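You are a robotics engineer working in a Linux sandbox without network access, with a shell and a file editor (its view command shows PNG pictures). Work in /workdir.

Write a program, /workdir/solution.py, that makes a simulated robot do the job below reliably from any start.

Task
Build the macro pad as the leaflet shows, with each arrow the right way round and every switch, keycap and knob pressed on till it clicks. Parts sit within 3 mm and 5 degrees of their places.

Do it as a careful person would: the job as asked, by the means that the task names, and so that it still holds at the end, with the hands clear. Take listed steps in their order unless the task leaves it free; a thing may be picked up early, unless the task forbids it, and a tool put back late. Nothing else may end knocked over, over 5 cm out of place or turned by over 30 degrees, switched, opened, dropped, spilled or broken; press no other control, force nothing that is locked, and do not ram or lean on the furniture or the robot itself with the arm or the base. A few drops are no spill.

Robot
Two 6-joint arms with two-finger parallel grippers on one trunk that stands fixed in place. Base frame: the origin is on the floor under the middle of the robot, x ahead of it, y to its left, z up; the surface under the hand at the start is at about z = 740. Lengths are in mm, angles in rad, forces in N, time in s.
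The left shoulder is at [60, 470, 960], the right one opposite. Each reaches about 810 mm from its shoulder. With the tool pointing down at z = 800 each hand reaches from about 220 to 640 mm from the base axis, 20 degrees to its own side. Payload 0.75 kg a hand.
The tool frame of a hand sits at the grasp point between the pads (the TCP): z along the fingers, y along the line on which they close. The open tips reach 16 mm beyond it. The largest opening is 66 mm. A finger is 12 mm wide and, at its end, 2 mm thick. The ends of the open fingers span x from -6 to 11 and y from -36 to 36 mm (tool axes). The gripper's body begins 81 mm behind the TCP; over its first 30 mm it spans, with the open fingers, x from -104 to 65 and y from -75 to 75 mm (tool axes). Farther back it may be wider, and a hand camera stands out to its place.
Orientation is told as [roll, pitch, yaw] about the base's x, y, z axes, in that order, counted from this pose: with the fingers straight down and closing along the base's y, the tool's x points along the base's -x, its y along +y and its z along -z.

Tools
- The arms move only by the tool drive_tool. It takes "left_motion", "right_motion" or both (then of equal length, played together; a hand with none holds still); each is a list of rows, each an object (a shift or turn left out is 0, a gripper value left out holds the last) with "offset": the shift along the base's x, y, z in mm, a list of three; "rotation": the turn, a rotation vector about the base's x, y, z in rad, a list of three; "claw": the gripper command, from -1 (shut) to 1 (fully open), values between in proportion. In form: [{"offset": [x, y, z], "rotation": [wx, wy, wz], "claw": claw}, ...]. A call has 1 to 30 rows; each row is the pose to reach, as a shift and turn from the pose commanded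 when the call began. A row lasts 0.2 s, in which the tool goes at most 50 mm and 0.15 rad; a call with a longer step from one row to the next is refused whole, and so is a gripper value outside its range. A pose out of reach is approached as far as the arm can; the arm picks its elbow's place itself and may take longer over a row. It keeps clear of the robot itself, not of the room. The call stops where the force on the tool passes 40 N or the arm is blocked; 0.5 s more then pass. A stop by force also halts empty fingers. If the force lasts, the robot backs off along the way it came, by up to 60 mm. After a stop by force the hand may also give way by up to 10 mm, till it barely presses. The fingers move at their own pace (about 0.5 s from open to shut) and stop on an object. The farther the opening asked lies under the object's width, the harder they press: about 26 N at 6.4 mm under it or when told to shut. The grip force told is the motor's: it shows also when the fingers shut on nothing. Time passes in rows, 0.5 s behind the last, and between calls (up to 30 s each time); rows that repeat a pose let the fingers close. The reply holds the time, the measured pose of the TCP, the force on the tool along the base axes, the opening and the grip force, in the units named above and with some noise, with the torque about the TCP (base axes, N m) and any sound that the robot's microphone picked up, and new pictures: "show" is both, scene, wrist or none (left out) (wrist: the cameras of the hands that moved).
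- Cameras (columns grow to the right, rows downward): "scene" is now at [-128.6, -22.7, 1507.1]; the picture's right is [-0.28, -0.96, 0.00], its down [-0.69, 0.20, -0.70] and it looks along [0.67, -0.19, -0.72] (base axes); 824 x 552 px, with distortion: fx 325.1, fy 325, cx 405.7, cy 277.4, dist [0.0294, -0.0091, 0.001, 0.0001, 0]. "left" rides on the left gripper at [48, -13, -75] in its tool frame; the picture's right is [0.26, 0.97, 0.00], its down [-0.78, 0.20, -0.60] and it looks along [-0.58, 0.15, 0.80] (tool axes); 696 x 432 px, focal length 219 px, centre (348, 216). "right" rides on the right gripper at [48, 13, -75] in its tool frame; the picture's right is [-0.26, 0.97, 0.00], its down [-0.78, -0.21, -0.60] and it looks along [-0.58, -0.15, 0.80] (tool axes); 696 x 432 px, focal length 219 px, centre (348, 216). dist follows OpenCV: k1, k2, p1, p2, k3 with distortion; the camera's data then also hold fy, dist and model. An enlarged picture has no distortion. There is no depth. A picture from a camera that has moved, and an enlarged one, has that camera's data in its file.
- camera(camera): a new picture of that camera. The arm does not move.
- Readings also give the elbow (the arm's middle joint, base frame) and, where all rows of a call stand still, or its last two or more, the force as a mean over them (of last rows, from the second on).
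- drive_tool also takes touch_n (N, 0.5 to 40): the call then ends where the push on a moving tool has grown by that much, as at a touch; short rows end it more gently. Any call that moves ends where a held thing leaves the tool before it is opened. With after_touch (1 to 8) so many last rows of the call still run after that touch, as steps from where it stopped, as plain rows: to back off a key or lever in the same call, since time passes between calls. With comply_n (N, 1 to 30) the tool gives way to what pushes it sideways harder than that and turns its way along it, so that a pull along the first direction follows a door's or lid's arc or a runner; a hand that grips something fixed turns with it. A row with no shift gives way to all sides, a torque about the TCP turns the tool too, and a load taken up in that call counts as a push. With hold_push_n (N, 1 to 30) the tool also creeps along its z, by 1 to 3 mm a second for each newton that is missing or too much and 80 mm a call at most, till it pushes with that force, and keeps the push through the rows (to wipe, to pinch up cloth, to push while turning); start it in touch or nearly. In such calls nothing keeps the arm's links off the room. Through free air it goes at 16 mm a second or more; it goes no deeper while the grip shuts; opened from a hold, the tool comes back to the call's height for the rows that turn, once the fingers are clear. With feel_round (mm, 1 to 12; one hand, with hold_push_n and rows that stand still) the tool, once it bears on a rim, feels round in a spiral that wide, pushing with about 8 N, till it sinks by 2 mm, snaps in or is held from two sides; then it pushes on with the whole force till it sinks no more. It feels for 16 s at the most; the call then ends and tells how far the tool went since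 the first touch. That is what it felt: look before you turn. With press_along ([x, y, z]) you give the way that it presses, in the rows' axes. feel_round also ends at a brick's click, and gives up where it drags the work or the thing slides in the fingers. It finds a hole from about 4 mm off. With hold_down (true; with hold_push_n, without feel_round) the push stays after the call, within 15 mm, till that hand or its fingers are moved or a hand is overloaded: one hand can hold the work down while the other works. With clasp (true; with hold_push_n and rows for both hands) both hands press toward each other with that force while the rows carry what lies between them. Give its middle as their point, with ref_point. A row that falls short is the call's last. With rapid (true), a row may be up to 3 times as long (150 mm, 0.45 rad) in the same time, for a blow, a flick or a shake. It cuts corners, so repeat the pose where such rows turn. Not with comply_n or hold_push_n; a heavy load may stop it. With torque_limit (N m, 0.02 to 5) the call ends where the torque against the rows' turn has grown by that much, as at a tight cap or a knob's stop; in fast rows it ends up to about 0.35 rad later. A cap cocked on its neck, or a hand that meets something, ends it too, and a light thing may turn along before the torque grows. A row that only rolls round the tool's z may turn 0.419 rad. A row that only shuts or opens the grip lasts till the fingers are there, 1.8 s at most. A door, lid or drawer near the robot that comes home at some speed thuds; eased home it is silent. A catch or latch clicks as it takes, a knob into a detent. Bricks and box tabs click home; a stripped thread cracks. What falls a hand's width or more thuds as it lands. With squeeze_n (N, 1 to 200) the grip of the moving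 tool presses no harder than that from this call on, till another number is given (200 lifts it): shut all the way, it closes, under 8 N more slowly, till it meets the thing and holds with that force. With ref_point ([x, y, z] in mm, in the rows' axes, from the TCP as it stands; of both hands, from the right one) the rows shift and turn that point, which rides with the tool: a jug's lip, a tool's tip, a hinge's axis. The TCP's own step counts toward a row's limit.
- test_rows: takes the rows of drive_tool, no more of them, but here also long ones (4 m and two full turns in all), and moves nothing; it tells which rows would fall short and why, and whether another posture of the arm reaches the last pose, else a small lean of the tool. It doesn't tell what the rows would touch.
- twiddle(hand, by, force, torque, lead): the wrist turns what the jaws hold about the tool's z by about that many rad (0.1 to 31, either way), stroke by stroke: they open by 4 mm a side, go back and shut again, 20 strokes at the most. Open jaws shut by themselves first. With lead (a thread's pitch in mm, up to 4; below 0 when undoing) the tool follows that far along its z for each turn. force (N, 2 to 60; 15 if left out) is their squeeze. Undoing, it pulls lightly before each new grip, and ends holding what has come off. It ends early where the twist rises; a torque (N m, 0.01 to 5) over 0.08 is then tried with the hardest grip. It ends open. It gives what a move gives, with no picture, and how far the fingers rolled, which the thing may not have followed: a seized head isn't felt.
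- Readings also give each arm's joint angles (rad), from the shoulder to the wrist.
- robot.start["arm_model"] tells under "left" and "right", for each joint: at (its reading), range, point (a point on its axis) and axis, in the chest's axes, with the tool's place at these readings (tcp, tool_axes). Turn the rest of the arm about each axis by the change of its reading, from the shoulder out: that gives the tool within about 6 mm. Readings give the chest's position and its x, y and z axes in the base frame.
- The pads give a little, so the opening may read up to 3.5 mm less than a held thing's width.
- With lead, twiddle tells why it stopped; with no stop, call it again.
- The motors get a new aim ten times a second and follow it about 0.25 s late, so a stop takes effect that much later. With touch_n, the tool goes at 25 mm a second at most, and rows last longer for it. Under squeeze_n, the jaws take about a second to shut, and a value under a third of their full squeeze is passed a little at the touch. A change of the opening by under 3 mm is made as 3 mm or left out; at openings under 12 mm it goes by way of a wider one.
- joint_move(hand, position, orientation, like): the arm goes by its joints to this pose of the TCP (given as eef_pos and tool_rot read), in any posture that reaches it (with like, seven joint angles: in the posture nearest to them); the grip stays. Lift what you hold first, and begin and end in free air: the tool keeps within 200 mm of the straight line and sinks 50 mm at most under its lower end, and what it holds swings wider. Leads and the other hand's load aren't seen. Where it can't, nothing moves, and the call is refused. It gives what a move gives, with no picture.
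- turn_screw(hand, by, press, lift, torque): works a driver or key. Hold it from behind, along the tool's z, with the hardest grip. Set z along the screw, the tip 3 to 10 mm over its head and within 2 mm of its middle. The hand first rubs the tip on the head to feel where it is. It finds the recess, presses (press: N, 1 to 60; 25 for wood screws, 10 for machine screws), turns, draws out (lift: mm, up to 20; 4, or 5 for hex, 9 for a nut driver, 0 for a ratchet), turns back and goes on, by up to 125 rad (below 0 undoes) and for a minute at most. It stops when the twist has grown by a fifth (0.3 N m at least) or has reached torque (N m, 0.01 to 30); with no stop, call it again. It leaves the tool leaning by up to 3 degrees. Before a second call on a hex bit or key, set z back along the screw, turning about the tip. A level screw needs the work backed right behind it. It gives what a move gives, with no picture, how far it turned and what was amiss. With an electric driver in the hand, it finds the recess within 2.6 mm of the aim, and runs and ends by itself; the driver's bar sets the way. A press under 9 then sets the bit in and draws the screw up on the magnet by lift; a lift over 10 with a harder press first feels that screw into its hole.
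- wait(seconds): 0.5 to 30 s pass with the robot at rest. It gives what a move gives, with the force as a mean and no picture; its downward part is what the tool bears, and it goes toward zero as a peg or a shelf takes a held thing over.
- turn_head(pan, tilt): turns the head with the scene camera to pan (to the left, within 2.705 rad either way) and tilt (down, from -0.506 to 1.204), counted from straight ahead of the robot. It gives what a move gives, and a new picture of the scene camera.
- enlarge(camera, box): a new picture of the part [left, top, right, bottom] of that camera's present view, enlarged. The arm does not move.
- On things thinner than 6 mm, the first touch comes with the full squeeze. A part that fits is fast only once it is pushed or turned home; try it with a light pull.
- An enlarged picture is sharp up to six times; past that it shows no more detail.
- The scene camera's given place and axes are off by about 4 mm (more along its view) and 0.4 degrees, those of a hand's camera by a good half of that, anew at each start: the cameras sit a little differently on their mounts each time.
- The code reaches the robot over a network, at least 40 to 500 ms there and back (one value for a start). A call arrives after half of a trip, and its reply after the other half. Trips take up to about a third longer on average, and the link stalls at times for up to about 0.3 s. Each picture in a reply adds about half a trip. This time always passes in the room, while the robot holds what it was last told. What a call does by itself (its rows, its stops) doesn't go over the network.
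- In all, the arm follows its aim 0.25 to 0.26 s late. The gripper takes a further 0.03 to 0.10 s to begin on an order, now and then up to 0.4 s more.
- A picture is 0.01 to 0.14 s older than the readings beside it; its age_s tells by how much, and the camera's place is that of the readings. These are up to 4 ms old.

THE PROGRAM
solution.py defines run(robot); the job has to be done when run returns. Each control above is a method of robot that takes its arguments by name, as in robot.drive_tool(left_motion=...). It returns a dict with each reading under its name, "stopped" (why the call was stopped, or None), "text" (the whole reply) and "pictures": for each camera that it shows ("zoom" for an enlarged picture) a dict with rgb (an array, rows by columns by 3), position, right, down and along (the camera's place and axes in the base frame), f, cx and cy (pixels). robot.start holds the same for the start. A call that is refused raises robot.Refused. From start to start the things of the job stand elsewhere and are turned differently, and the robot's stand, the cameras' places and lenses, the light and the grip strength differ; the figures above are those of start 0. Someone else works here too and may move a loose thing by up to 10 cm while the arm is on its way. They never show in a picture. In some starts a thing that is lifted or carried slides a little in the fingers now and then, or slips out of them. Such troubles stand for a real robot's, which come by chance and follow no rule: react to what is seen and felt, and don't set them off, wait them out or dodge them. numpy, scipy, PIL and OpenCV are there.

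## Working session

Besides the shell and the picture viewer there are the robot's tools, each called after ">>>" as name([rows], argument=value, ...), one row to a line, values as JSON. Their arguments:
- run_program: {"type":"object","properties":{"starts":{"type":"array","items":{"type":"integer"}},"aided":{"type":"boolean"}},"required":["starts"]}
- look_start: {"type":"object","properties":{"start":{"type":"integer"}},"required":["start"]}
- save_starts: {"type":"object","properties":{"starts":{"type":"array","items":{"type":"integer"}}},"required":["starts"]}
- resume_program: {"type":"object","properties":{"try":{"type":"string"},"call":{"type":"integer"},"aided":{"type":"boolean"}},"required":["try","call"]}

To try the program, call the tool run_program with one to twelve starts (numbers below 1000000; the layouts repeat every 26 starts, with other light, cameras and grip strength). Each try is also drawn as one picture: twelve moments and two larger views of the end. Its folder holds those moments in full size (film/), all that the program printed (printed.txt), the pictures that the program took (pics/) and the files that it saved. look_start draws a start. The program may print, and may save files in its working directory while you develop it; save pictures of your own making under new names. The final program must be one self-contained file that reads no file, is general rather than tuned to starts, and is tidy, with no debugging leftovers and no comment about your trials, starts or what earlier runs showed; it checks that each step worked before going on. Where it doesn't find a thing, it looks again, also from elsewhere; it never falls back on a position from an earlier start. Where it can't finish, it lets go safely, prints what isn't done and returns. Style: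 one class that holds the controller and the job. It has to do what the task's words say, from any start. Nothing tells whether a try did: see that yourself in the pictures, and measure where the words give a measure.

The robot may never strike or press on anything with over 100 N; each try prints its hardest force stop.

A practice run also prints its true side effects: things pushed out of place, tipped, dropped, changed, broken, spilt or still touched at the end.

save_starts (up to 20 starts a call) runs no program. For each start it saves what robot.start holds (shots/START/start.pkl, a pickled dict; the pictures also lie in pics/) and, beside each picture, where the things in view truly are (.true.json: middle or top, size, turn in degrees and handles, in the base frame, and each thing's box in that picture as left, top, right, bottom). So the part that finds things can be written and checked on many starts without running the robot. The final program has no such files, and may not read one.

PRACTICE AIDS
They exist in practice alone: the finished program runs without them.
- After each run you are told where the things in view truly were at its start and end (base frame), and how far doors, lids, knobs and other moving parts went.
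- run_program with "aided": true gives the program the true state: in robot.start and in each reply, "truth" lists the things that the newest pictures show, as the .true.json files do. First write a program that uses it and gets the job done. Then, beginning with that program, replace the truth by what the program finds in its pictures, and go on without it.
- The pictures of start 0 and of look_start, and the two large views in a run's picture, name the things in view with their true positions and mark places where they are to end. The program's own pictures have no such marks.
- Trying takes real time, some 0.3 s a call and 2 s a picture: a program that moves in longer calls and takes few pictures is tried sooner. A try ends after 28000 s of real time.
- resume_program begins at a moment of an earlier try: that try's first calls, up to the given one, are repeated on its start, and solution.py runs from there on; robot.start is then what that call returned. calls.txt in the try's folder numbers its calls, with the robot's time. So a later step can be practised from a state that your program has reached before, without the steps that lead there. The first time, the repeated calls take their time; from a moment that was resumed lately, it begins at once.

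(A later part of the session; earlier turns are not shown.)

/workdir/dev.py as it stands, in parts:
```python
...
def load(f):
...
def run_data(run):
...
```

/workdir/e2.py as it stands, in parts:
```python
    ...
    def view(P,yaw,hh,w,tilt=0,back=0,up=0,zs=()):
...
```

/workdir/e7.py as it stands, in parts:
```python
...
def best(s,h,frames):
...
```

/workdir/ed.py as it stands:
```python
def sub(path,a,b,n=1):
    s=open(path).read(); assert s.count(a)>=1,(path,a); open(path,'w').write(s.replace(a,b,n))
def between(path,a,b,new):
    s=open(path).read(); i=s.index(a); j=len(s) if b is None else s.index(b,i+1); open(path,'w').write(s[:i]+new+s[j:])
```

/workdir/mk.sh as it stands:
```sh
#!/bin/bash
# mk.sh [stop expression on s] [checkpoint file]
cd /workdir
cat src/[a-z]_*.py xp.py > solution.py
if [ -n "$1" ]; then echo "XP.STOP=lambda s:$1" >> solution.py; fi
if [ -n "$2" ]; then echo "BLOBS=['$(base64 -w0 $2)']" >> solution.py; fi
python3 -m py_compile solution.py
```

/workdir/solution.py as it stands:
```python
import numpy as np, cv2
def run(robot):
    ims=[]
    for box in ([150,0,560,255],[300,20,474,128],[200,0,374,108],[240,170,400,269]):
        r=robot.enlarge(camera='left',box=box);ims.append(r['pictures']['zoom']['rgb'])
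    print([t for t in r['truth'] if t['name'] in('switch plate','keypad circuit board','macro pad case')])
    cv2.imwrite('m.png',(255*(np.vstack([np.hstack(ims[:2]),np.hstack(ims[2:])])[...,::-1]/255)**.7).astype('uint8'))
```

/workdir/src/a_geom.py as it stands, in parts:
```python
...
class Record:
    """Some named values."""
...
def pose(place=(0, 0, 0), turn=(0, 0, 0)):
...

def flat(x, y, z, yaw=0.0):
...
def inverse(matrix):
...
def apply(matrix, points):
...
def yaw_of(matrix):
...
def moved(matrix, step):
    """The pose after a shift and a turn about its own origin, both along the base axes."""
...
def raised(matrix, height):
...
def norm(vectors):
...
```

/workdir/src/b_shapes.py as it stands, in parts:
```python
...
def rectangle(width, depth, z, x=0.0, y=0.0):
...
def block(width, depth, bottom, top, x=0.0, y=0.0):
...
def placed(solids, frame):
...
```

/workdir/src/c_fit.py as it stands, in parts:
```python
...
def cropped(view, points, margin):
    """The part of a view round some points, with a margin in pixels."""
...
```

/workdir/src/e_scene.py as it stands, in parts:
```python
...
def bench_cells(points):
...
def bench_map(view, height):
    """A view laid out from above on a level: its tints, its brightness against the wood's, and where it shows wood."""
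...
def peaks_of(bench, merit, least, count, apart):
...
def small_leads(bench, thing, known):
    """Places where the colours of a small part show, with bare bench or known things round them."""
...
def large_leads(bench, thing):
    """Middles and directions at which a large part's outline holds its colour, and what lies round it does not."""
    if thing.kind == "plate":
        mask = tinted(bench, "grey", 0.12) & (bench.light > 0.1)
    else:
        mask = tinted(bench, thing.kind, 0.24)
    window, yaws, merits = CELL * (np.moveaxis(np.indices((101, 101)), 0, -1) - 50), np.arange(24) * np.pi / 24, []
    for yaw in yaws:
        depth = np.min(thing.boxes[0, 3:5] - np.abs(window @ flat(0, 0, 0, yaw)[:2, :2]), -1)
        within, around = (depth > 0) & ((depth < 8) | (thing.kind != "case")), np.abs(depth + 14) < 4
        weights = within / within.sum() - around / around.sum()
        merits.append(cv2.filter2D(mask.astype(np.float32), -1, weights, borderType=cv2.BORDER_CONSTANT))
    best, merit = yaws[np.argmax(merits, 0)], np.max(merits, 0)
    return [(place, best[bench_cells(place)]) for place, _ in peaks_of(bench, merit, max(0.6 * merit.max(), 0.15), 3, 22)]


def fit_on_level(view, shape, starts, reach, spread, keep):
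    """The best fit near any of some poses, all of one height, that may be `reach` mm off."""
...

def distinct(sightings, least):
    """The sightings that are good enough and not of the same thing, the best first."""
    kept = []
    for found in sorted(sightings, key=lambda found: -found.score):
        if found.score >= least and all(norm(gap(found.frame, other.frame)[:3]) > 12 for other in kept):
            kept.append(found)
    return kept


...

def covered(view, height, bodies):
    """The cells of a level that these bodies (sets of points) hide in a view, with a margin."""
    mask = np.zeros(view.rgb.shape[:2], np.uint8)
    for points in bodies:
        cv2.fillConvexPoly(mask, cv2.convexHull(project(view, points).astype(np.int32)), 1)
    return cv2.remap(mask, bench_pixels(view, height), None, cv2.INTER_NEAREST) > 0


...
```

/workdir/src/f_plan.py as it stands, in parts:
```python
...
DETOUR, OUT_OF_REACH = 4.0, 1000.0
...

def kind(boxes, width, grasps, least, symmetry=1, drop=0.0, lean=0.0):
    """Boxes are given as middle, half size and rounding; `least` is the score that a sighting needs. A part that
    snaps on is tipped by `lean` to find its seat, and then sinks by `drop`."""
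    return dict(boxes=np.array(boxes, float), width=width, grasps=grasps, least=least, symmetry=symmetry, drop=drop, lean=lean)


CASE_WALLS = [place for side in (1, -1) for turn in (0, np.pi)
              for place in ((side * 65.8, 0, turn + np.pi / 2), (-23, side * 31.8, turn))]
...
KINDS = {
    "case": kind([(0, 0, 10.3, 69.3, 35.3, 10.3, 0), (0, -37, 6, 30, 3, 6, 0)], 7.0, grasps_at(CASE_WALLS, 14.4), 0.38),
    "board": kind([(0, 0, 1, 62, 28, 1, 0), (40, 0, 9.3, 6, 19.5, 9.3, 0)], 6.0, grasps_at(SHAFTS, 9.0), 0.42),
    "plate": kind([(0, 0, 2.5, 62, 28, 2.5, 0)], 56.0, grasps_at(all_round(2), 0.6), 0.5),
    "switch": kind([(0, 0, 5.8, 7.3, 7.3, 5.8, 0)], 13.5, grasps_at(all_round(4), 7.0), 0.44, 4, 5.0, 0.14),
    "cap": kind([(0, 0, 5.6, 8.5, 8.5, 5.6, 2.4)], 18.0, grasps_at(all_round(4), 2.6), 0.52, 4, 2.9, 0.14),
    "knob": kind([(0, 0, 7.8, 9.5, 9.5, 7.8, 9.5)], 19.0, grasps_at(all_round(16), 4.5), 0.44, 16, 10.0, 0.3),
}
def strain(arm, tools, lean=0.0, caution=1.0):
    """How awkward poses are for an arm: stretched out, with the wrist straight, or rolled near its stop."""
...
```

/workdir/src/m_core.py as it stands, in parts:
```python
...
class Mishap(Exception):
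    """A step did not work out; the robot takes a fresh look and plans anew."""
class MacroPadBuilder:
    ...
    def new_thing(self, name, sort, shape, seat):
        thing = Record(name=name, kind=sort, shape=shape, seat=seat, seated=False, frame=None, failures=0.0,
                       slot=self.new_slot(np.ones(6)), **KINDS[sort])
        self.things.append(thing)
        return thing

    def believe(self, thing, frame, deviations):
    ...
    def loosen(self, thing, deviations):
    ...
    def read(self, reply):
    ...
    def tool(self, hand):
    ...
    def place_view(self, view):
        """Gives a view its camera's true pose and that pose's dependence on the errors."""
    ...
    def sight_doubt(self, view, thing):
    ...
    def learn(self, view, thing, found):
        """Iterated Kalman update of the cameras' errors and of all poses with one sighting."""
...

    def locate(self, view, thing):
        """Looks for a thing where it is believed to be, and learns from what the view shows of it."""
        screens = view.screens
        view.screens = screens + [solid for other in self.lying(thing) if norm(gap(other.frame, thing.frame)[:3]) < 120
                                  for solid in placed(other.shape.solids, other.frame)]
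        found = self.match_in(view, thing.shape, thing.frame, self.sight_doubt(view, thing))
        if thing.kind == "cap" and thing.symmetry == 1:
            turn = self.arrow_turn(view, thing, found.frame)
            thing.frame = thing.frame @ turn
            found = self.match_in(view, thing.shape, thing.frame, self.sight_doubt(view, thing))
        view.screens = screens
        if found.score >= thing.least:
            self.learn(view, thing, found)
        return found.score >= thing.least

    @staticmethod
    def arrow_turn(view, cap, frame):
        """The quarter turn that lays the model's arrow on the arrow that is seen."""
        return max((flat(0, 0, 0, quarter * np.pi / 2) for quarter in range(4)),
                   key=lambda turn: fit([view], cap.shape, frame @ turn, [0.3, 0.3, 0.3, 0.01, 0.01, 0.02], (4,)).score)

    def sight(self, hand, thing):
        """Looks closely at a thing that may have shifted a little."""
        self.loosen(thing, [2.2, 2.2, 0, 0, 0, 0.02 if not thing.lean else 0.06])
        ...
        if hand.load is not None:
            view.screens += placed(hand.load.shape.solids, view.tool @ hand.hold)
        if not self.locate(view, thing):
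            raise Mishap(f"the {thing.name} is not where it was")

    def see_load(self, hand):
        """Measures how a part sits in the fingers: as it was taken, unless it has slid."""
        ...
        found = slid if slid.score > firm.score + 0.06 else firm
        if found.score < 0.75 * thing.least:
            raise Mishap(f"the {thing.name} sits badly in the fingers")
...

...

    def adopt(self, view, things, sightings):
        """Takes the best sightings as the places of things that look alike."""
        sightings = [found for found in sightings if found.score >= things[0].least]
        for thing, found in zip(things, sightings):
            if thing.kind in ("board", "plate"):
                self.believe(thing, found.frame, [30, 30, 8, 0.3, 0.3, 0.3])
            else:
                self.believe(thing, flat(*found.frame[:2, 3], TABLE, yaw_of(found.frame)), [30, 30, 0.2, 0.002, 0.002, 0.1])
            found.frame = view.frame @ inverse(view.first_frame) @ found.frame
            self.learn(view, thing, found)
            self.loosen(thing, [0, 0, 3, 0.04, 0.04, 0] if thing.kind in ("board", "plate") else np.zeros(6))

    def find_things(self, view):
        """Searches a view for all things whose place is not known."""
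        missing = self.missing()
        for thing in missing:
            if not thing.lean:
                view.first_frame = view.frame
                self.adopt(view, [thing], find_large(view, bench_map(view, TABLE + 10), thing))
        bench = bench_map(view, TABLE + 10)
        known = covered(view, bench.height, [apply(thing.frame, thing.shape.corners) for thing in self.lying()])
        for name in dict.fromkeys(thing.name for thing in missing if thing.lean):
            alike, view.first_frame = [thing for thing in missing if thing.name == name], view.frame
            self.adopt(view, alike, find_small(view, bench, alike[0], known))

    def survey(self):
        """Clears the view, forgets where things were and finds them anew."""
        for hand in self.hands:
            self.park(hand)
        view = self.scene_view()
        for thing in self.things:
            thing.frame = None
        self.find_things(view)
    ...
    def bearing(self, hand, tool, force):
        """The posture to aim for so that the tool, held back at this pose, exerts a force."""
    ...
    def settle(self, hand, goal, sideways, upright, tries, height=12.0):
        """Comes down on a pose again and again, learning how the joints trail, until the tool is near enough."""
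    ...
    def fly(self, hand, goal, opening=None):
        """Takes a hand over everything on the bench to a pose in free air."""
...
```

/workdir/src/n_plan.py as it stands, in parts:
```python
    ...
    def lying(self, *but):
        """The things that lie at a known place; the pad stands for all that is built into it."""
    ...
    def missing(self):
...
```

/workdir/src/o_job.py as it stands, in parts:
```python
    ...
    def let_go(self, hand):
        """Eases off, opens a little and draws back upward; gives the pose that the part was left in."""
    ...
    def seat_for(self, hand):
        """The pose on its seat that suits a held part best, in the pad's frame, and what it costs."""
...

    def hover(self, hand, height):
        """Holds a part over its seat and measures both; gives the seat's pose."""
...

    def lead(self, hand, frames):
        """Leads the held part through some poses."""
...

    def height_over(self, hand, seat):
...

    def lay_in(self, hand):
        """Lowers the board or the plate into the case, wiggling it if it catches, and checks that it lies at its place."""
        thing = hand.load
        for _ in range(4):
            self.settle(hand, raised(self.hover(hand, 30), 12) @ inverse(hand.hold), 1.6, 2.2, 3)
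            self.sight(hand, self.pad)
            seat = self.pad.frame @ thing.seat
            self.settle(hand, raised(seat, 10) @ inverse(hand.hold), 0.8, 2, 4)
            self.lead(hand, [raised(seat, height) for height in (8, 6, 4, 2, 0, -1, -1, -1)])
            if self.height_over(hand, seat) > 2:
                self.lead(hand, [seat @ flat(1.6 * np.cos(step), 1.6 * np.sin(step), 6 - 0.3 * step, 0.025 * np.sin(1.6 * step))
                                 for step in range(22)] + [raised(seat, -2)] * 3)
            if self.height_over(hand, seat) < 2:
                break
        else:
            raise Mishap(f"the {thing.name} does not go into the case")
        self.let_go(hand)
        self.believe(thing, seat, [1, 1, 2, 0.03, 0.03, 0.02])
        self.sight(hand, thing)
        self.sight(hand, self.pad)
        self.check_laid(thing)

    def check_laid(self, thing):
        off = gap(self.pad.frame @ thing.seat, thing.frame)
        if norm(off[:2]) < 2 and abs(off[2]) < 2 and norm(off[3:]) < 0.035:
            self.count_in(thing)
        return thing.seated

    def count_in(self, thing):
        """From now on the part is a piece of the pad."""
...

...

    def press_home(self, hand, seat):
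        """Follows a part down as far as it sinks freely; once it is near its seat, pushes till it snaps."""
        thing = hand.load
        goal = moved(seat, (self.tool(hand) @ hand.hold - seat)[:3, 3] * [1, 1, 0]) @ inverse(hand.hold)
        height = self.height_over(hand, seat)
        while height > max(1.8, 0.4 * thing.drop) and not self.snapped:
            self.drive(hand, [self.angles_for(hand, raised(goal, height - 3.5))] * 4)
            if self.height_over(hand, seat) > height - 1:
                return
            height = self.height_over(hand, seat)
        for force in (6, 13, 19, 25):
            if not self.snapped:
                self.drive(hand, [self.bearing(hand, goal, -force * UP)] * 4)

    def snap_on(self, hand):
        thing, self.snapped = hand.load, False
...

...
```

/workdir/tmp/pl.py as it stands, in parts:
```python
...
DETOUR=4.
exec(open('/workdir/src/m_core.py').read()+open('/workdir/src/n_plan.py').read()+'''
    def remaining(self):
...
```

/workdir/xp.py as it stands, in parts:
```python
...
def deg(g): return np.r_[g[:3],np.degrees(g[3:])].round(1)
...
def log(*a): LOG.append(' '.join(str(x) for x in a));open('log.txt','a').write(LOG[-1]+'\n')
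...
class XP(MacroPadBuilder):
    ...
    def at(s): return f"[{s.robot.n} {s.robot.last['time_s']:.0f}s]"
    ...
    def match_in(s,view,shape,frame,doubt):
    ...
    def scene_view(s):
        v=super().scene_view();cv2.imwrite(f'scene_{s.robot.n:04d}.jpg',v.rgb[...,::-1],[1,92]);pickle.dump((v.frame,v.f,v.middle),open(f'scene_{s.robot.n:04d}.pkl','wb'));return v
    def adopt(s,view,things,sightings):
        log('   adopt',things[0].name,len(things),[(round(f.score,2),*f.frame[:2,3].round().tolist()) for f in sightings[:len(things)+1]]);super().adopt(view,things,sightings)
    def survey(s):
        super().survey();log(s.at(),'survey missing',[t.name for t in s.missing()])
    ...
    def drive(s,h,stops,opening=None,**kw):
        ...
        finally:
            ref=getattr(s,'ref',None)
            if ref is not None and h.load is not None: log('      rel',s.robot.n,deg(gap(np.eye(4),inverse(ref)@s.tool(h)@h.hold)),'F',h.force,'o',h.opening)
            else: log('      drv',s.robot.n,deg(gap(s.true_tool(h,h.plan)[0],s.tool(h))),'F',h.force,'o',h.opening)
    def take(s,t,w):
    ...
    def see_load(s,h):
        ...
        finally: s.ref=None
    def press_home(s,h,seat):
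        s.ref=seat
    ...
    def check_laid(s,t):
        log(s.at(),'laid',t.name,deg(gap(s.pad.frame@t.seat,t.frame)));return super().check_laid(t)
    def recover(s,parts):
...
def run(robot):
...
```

View /workdir/tmp/m.png

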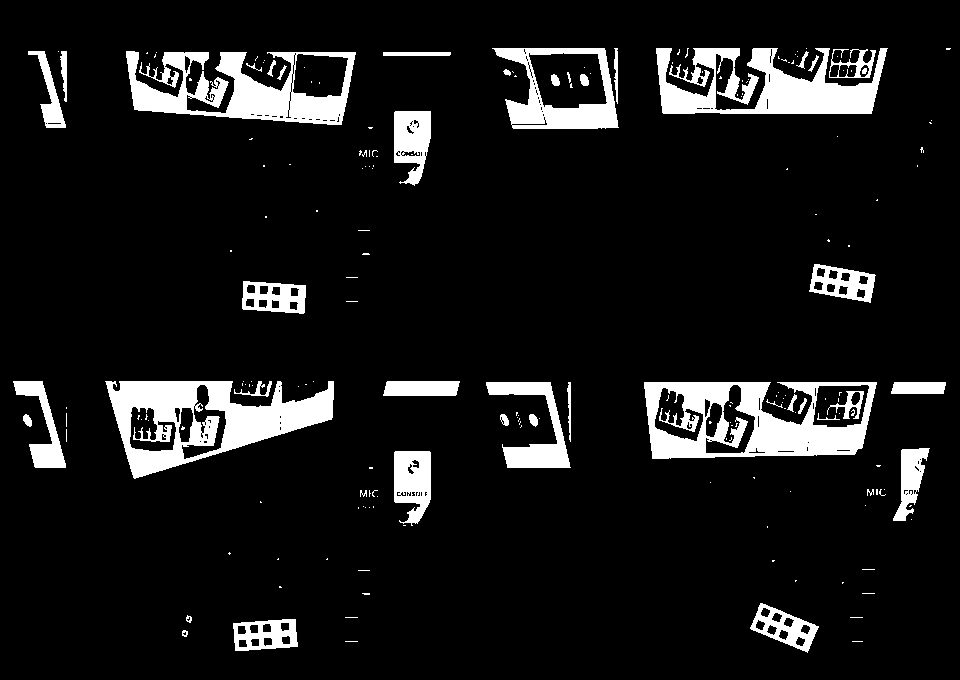

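```bash
cd /workdir && python3 - <<'E'
from ed import *
sub('src/e_scene.py','''    return [(place, best[bench_cells(place)]) for place, _ in peaks_of(bench, merit, max(0.6 * merit.max(), 0.15), 3, 22)]
''','''    peaks = peaks_of(bench, merit, max(0.6 * merit.max(), 0.15), 12, 36)
    return [(place, best[bench_cells(place)]) for place, _ in peaks]
''')
sub('src/e_scene.py','''        weights = within / within.sum() - around / around.sum()''','''        weights = within / within.sum() - 2 * around / around.sum()''')
E
time python3 tmp/det.py 2>&1 | cut -c1-260
```

```text
2 4s  cas:69 boa:75,47 pla:86,31 swi:63,63 red:83,38 ora:80 yel:74,31 gre:80,29 blu:78,37 pur:82 gol:74,22 sil:54,42 
3 3s  cas:60 boa:70,47 pla:84,34 swi: red:82 ora:69 yel:72,20 gre:78,28 blu:80 pur:80 gol:73,31 sil:60,44  [switch [-56.  38.  -0.] 32 0/0] [switch [-66.   7.  -0.] 35 0/0]
4 3s  cas:63 boa:75 pla:82,33 swi:62,61 red:75,35 ora:70 yel:67,29 gre:66,29 blu:72,36 pur:69 gol:72,27 sil:59,40  [yellow [-1.  0. -0.] -7 0/0]
5 4s  cas:65 boa:75,44 pla:81,38 swi:62,59 red:78,38 ora:74 yel:73,31 gre:77,28 blu:78,37 pur:78 gol:72,31 sil:61,40 
6 4s  cas:68 boa:74,49 pla:85,34 swi: red:82,39 ora:78 yel:74,34 gre:80,34 blu:76,37 pur:79 gol:71,28 sil:65,49  [switch [  -8. -111.   -0.] -1 0/0]
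7 4s  cas:65 boa:70,49 pla:84,54 swi:64,63 red:82,40 ora:79 yel:79,32 gre:79,32 blu:73,36 pur:74 gol:75,38 sil:57,41 
8 4s  cas:68 boa:74,48 pla:86,56 swi:64 red:80,37 ora:79 yel:72,31 gre:82,29 blu:82,38 pur:82 gol:75,27 sil:57,47  [switch [107.  -6.  -0.] -7 0/0]
9 4s  cas:67 boa:75,45 pla:85,36 swi:29 red:82,37 ora:78 yel:71,29 gre:80,31 blu:80,38 pur:77 gol:74,28 sil:57,45  [switch [-52. -50.  -0.] -1 0/0] [switch [-50.  -0.  -0.] -1 0/0]
10 4s  cas:64 boa:61,42 pla:82,35 swi:63,62 red:73,37 ora:73 yel:68,30 gre:68,29 blu:77,36 pur:72 gol:73,25 sil:57,42 
11 4s  cas:65 boa:76 pla:84,36 swi:36 red:83,38 ora:79,29 yel:63,31 gre:79,29 blu:78,39 pur:81 gol:72,37 sil:51,46  [switch [66. 39. -0.] 29 0/0]
12 4s  cas:67 boa:71,45 pla:87,36 swi:64,64 red:83,37 ora:81,24 yel:81,33 gre:80,31 blu:77,36 pur:75 gol:77,41 sil:59,39 
13 3s  cas:69 boa:74,44 pla:85,34 swi:60 red:76 ora:78 yel:74 gre:81 blu:80 pur:81 gol:69,24 sil:55,45 
14 4s  cas:70 boa:65,45 pla:85,38 swi:66,64 red:83,43 ora:80,32 yel:73,32 gre:81,34 blu:82,39 pur:73 gol:73,30 sil:56,41 
15 4s  cas:67 boa:74,47 pla:85,33 swi:63,63 red:81,38 ora:77,30 yel:70,33 gre:73,32 blu:76,37 pur:77 gol:75,21 sil:63,41 
16 3s  cas:63 boa:53,34 pla:81,35 swi:62,62 red:79 ora:71 yel:67,32 gre:75,24 blu:79,44 pur:79 gol:71 sil:49,40 
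18 3s  cas:66 boa:69,43 pla:83,30 swi:64,63 red:79,39 ora:78 yel:74,32 gre:67,33 blu:79,37 pur:79 gol:73,28 sil:60,40 
19 4s  cas:64 boa:76,48 pla:85,39 swi: red:80 ora:79,21 yel:74,25 gre:81,20 blu:82,39 pur:81 gol:74 sil:61,42 
20 4s  cas:69 boa:74,46 pla:85,54 swi:65,64 red:42,38 ora:80,31 yel:78,33 gre:80,32 blu:79,38 pur:82 gol:74,26 sil:61,45 
21 4s  cas:63 boa:74,46 pla:85,36 swi: red:81,23 ora:76 yel:70 gre:76,27 blu:80 pur:80 gol:73,27 sil:62,50  [switch [ 52. -40.  -0.] 34 0/0]
22 3s  cas:66 boa:66,44 pla:83,36 swi:63,53 red:80 ora:74,36 yel:73,30 gre:74,22 blu:74,35 pur:80 gol:72,22 sil:58,41 
23 5s  cas:61 boa:60,42 pla:82,33 swi:63,62 red:69,35 ora:67 yel:62,30 gre:68,33 blu:70,36 pur:72 gol:72,30 sil:59,44  [orange [ 0.  0. -0.] -7 0/0] [yellow [ 1.  1. -0.] 7 0/0]
24 4s  cas:67 boa:76 pla:86,35 swi:64 red:81,38 ora:75 yel:73,29 gre:79,31 blu:78,37 pur:79 gol:77,28 sil:63,49  [switch [-25.  69.  -0.] 29 0/0]
25 5s  cas:66 boa:76,46 pla:86,34 swi:63 red:82,38 ora:79,33 yel:73,33 gre:79,34 blu:78,37 pur:80 gol:74,27 sil:61,47 
real	1m29.334s
user	1m29.782s
sys	0m0.381s
```

```bash
cd /workdir && cat > /tmp/e3.py <<'E'
import sys;sys.path.insert(0,'/workdir')
from ed import *
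# thresholds
between('src/f_plan.py','def kind(','CASE_WALLS','''def kind(boxes, width, grasps, scores, symmetry=1, drop=0.0, lean=0.0):
    """Boxes are given as middle, half size and rounding; `scores` are what a sighting needs from afar and from
    close by. A part that snaps on is tipped by `lean` to find its seat, and then sinks by `drop`."""
    return dict(boxes=np.array(boxes, float), width=width, grasps=grasps, far_score=scores[0], near_score=scores[1],
                symmetry=symmetry, drop=drop, lean=lean)


''')
for a,b in (('14.4), 0.38)','14.4), (0.36, 0.44))'),('9.0), 0.42)','9.0), (0.42, 0.52))'),('0.6), 0.5)','0.6), (0.45, 0.55))'),('7.0), 0.44,','7.0), (0.45, 0.42),'),('2.6), 0.52,','2.6), (0.5, 0.48),'),('4.5), 0.44,','4.5), (0.44, 0.42),')): sub('src/f_plan.py',a,b)
sub('src/m_core.py','''failures=0.0,
                       slot=''','''failures=0.0,
                       misses=[], slot=''')
between('src/m_core.py','    def locate(','    @staticmethod\n    def arrow_turn','''    def screened(self, view, thing, place):
        """The view, with the other things near a place as screens."""
        others = [other for other in self.lying(thing) if norm(other.frame[:3, 3] - place) < 130]
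        screens = [solid for other in others for solid in placed(other.shape.solids, other.frame)]
        return Record(**{**vars(view), "screens": view.screens + screens})

    @staticmethod
    def misses_at(thing, frame):
        """How often a close look has failed to confirm a thing at about this place."""
        return sum(norm(place - frame[:2, 3]) < 12 for place in thing.misses)

    def locate(self, view, thing):
        """Looks for a thing where it is believed to be, and learns from what the view shows of it."""
        screened = self.screened(view, thing, thing.frame[:3, 3])
        found = self.match_in(screened, thing.shape, thing.frame, self.sight_doubt(view, thing))
        if thing.kind == "cap" and thing.symmetry == 1:
            thing.frame = thing.frame @ self.arrow_turn(screened, thing, found.frame)
            found = self.match_in(screened, thing.shape, thing.frame, self.sight_doubt(view, thing))
        if found.score < thing.near_score - 0.05 * min(self.misses_at(thing, thing.frame), 2):
            return False
        self.learn(view, thing, found)
        return True

''')
sub('src/m_core.py','''        if not self.locate(view, thing):
            raise Mishap(f"the {thing.name} is not where it was")
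''','''        if not self.locate(view, thing):
            thing.misses.append(thing.frame[:2, 3])
            raise Mishap(f"the {thing.name} is not where it was")
''')
sub('src/m_core.py','0.75 * thing.least','0.75 * thing.near_score')
between('src/m_core.py','    def adopt(','    def survey(','''    def adopt(self, view, things, sightings):
        """Takes the best sightings as the places of things that look alike."""
        def merit(found):
            return found.score - 0.1 * sum(self.misses_at(thing, found.frame) for thing in things)

        sightings = sorted((found for found in sightings if found.score >= things[0].far_score), key=merit, reverse=True)
        seen_from = inverse(view.frame)
        for thing, found in zip(things, sightings):
            perched = thing.kind in ("board", "plate")
            found.frame = view.frame @ seen_from @ found.frame
            if perched:
                self.believe(thing, found.frame, [30, 30, 8, 0.3, 0.3, 0.3])
            else:
                self.believe(thing, flat(*found.frame[:2, 3], TABLE, yaw_of(found.frame)), [30, 30, 0.2, 0.002, 0.002, 0.1])
            self.learn(view, thing, found)
            self.loosen(thing, np.multiply(perched, [0, 0, 3, 0.04, 0.04, 0]))

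    def find_things(self, view):
        """Searches a view for all things whose place is not known: the large ones from the top down, then the rest."""
        for thing in self.missing()[::-1]:
            if not thing.lean:
                bench = bench_map(view, TABLE + 10)
                self.adopt(view, [thing], distinct(fit_large(self.screened(view, thing, place), thing, place, yaw)
                                                   for place, yaw in large_leads(bench, thing)))
        bench = bench_map(view, TABLE + 10)
        for name in dict.fromkeys(thing.name for thing in self.missing() if thing.lean):
            alike = [thing for thing in self.missing() if thing.name == name]
            known = covered(view, bench.height, [apply(thing.frame, thing.shape.corners) for thing in self.lying()])
            self.adopt(view, alike, distinct(fit_small(self.screened(view, alike[0], place), alike[0], place, merit)
                                             for place, merit in small_leads(bench, alike[0], known)))

''')
between('src/e_scene.py','def distinct','def covered','''def fit_small(view, thing, place, merit):
    """The best sighting of a small part at a lead of some merit."""
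    starts = [flat(*place[:2], TABLE, yaw) for yaw in np.arange(0, 2 * np.pi / thing.symmetry - 0.01, np.pi / 8)]
    part = cropped(view, place + block(50, 50, -10, 10), 8)
    found = fit_on_level(part, thing.shape, starts, 7, [5, 5, 0.1, 0.002, 0.002, 0.3], 6)
    found.score *= min(1.0, 0.3 + merit)
    return found


def fit_large(view, thing, place, yaw):
    """The best sighting at a lead of the case, which stands on the bench, or of a part that may lie on something."""
    if thing.kind == "case":
        spread = [9, 9, 0.1, 0.002, 0.002, 0.1]
        starts = [flat(*place[:2], TABLE, yaw + skew) for skew in np.linspace(-0.2, 0.2, 9)]
    else:
        spread = [9, 9, 5, 0.2, 0.2, 0.1]
        starts = [flat(*place, yaw + skew) @ pose(turn=(roll, pitch, 0))
                  for skew in np.linspace(-0.16, 0.16, 5) for roll in (-0.3, 0, 0.3) for pitch in (-0.18, 0, 0.18)]
    part = cropped(view, place + block(190, 190, -15, 25), 8)
    return max((fit_on_level(part, thing.shape, [start @ flat(0, 0, 0, turn) for start in starts], 16, spread, 4)
                for turn in (0, np.pi)), key=lambda found: found.score)


def distinct(sightings):
    """The sightings that are not of the same thing, the best first."""
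    kept = []
    for found in sorted(sightings, key=lambda found: -found.score):
        if all(norm(gap(found.frame, other.frame)[:3]) > 12 for other in kept):
            kept.append(found)
    return kept


''')
# laying in
between('src/o_job.py','    def hover(','    def lead(','''    def hover(self, hand, height, aside=0.0):
        """Holds a part over its seat, or so far beside it, and measures both; gives the seat's pose."""
        def post():
            tools = np.array([self.pad.frame @ seat @ flat(0, side * aside, height) for side in (1, -1)]) @ inverse(hand.hold)
            return tools[(strain(hand.arm, tools, 0, 0.5) + [0, 1]).argmin()]

        for _ in range(3):
            seat, cost = self.seat_for(hand)
            if cost >= OUT_OF_REACH:
                raise Mishap(f"the seat of the {hand.load.name} is out of reach")
            goal = post()
            self.fly(hand, goal)
            self.see_load(hand)
            self.sight(hand, self.pad)
            change = gap(goal, post())
            if norm(change[:3]) < 7 and norm(change[3:]) < 0.1:
                break
        return self.pad.frame @ seat

''')
between('src/o_job.py','    def lay_in(','    def count_in(','''    def lay_in(self, hand):
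        """Dips one corner of the board or plate into the case, slides it into the case's corner and lays it flat."""
        thing, seat = hand.load, self.hover(hand, 42, 62)
        side = np.sign(apply(inverse(seat), hand.arm.shoulder)[1])
        rim, push = CASE_RIM - thing.seat[2, 3], 1.6 * seat[:3, :2] @ (-1, side)

        def tipped(short, height, share=1.0):
            return seat @ pose((short, -side * short, height), share * np.array([-0.115 * side, -0.052, 0])) @ inverse(hand.hold)

        self.fly(hand, tipped(1.8, 28))
        self.settle(hand, tipped(1.8, rim + 1.8), 1.0, 1.3, 3, 8)
        self.drive(hand, [self.bearing(hand, tipped(1.8 - 2.5 * min(1.4 * share, 1), rim + 1.2), share * push)
                          for share in np.r_[np.linspace(0.12, 1, 8), 1, 1]])
        self.drive(hand, [self.bearing(hand, tipped(-0.7 * share, share * (rim + 2.7) - 1.5, share), min(2.5 * share, 1) * push)
                          for share in np.r_[np.linspace(0.9, 0, 10), 0, 0]])
        left = self.let_go(hand)
        self.believe(thing, left, [1, 1, 2, 0.04, 0.03, 0.02])
        self.sight(hand, thing)
        self.sight(hand, self.pad)
        self.check_laid(thing)

    def check_laid(self, thing):
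        corners = rectangle(124, 56, 0)
        off = apply(inverse(self.pad.frame @ thing.seat) @ thing.frame, corners) - corners
        if np.abs(off).max() < 2.8:
            self.count_in(thing)
        return thing.seated

''')
between('src/o_job.py','    def press_home(','    def snap_on(','''    def press_home(self, hand, seat):
        """Follows a part down as far as it sinks freely; once it is near its seat, pushes till it snaps."""
        def push(force):
            self.drive(hand, [self.bearing(hand, raised(goal, self.height_over(hand, seat)), -force * UP)] * 4)

        goal = moved(seat, (self.tool(hand) @ hand.hold - seat)[:3, 3] * [1, 1, 0]) @ inverse(hand.hold)
        while (height := self.height_over(hand, seat)) > 3.5 and not self.snapped:
            push(8)
            if self.height_over(hand, seat) > max(height - 1, 3.5):
                return
        for force in (7, 14, 20, 26):
            if not self.snapped:
                push(force)

''')
sub('xp.py',"log(s.at(),'laid',t.name,deg(gap(s.pad.frame@t.seat,t.frame)));return super().check_laid(t)","g=deg(gap(np.eye(4),inverse(s.pad.frame@t.seat)@t.frame));r=super().check_laid(t);log(s.at(),'laid',t.name,g,r);s.tries=getattr(s,'tries',[])+[t.kind[0].upper()+('+' if r else '-')];return r\n    def lay_in(s,h):\n        s.lay=h.load\n        try: super().lay_in(h)\n        finally: s.lay=None")
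sub('xp.py',"            ref=getattr(s,'ref',None)\n","            ref=getattr(s,'ref',None)\n            if getattr(s,'lay',None) is not None and s.pad.frame is not None: ref=s.pad.frame@s.lay.seat\n")
E
python3 /tmp/e3.py; python3 --version; grep -n "least" src/*.py | cut -c1-140
cat > tmp/det2.py <<'E'
# survey on saved scenes of runs, with the state of the checkpoint before it
import sys,time;sys.path.insert(0,'/workdir')
from dev import *
for _f in sorted(glob.glob('/workdir/src/[m-z]_*.py')): pass
exec(compile(''.join(open(f).read() for f in sorted(glob.glob('/workdir/src/[m-z]_*.py'))),'core','exec'))
class B(MacroPadBuilder):
    def adopt(s,view,things,sightings):
        s.msg+=f' {things[0].name[:3]}:'+','.join(f'{int(100*f.score)}' for f in sightings[max(len(things)-1,0):len(things)+1]);super().adopt(view,things,sightings)
def builder(n=7):
    s=B(Record(start=pickle.load(open(f'/workdir/shots/{n}/start.pkl','rb'))));s.msg='';return s
def scene(run,n):
    f=f'{run}/scene_{n:04d}';fr,ff,mid=pickle.load(open(f+'.pkl','rb'));return Record(rgb=np.ascontiguousarray(cv2.imread(f+'.jpg')[...,::-1]),frame=fr,told=fr,f=ff,middle=mid,cues={},screens=[])
if __name__=='__main__':
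  for a in sys.argv[1:]:
    run,*ns=a.split(',');run='runs/'+run;_,_,T=run_data(run)
    for n in [int(x) for x in ns] or [int(f[-8:-4]) for f in sorted(glob.glob(run+'/scene_*.jpg'))]:
        s=builder();cks=[f for f in sorted(glob.glob(run+'/ck_*.ck')) if int(f[-7:-3])>=n] or sorted(glob.glob(run+'/ck_*.ck'))[-1:]
        old=pickle.load(open(cks[0],'rb'))
        for t,o in zip(s.things,old['things']):
            if o.seated: s.count_in(t)
        v=scene(run,n);v.eye=s.head;s.place_view(v);t0=time.time();s.find_things(v)
        print(run[-7:],n,f'{time.time()-t0:.0f}s',s.msg,'MISSING',[t.name for t in s.missing()],None if s.pad.frame is None else (s.pad.frame[:2,3].round(),round(np.degrees(yaw_of(s.pad.frame)))),[(t['centre'][:2],t['yaw']) for t in T.get(n,[]) if 'case' in t['name']])
E
ls shots | head -30; python3 tmp/det2.py 032_start4,11,135 032_start5,11,290 032_start6,11,50,756 032_start7,687,505 032_start10,11,286,585 2>&1 | cut -c1-280
```

```text
Python 3.13.15
src/e_scene.py:55:def peaks_of(bench, merit, least, count, apart):
src/e_scene.py:57:    while len(peaks) < count and merit.max() > least:
0
1
10
11
12
13
14
15
16
17
18
19
2
20
21
22
23
24
25
3
4
5
6
7
8
9
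_start4 11 5s  pla:82,32 boa:66 cas:50 swi:56 red:69,28 ora:61 yel:53,27 gre:57,24 blu:58,31 pur:56 gol:70,26 sil:56,36 MISSING [] (array([518.,  32.]), -119) [([519.0, 32.0], -119.0)]
_start4 135 4s  pla:82,31 cas:50,18 swi:56 red:74,31 ora:70 yel:58,26 gre:63,24 blu:65,35 pur:62 gol:69,30 sil:54,30 MISSING [] (array([408.,   3.]), -49) [([406.0, -1.0], -49.0)]
_start5 11 5s  pla:83,32 boa:71 cas:61 swi:57 red:70,31 ora:66 yel:63,29 gre:67,24 blu:67,32 pur:66 gol:68,24 sil:60,25 MISSING [] (array([543.,  58.]), -85) [([550.0, 64.0], -84.0)]
_start5 290 4s  pla:71,32 cas:50 swi:58 red:72,31 ora:68 yel:64,28 gre:70,24 blu:69,33 pur:68 gol:69,24 sil:58,22 MISSING [] (array([477., 154.]), -18) [([472.0, 151.0], -17.0)]
_start6 11 5s  pla:85,33 boa:72,45 cas:66 swi: red:77,31 ora:69 yel:61,27 gre:73,28 blu:64,32 pur:71 gol:66,21 sil:58,27 MISSING ['switch', 'switch'] (array([469., 104.]), 139) [([474.0, 110.0], 139.0)]
_start6 50 5s  pla:84,32 cas:56 swi:61 red:77,34 ora:70 yel:66,34 gre:72,29 blu:68,33 pur:74 gol:66,23 sil:57,28 MISSING [] (array([472., 104.]), 139) [([474.0, 110.0], 139.0)]
Traceback (most recent call last):
  File "/workdir/tmp/det2.py", line 21, in <module>
    v=scene(run,n);v.eye=s.head;s.place_view(v);t0=time.time();s.find_things(v)
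  File "/workdir/tmp/det2.py", line 12, in scene
    f=f'{run}/scene_{n:04d}';fr,ff,mid=pickle.load(open(f+'.pkl','rb'));return Record(rgb=np.ascontiguousarray(cv2.imread(f+'.jpg')[...,::-1]),frame=fr,told=fr,f=ff,middle=mid,cues={},screens=[])
                                                   ~~~~^^^^^^^^^^^^^^^
FileNotFoundError: [Errno 2] No such file or directory: 'runs/032_start6/scene_0756.pkl'
```

```bash
cd /workdir && python3 - <<'E'
from ed import *
sub('xp.py',"v.rgb[...,::-1],[1,92])","v.rgb[...,::-1],[1,94,cv2.IMWRITE_JPEG_SAMPLING_FACTOR,cv2.IMWRITE_JPEG_SAMPLING_FACTOR_444])")
E
python3 tmp/det2.py 032_start7,687,505 032_start10,11,286,585 2>&1 | cut -c1-280; ./mk.sh "s.plate.seated or s.robot.last['time_s']>330"; df -h . | tail -1
```

```text
_start7 687 4s  cas:63 red:74,34 ora:73 yel:68,36 gre:30,29 blu:67,33 pur:65 gol:69,31 sil:52,21 MISSING ['green'] (array([465., 104.]), 177) [([463.0, 106.0], 177.0)]
_start7 505 4s  cas:66 red:74,34 ora:72,16 yel:66,34 gre:28,27 blu:70,33 pur:65 gol:69,31 sil:52,22 MISSING ['green'] (array([449., 114.]), -169) [([446.0, 115.0], -169.0)]
start10 11 5s  pla:83,32 boa:53,40 cas:46 swi:58 red:64,30 ora:64 yel:59,30 gre:56,23 blu:67,30 pur:63 gol:69,19 sil:53,24 MISSING [] (array([459.,  45.]), -85) [([460.0, 56.0], -85.0)]
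start10 286 3s  cas:61 red:69,30 ora:68 yel:57,34 gre:22,22 blu:71,33 pur:65 gol:70,25 sil:51,20 MISSING ['green'] (array([398.,   5.]), -22) [([396.0, 3.0], -22.0)]
start10 585 3s  cas:62 ora:68 yel:60,34 blu:70,33 pur:66 gol:70,24 sil:52,19 MISSING [] (array([402.,  10.]), -26) [([400.0, 8.0], -26.0)]
/dev/vda        252G  3.7G   78G   5% /
```

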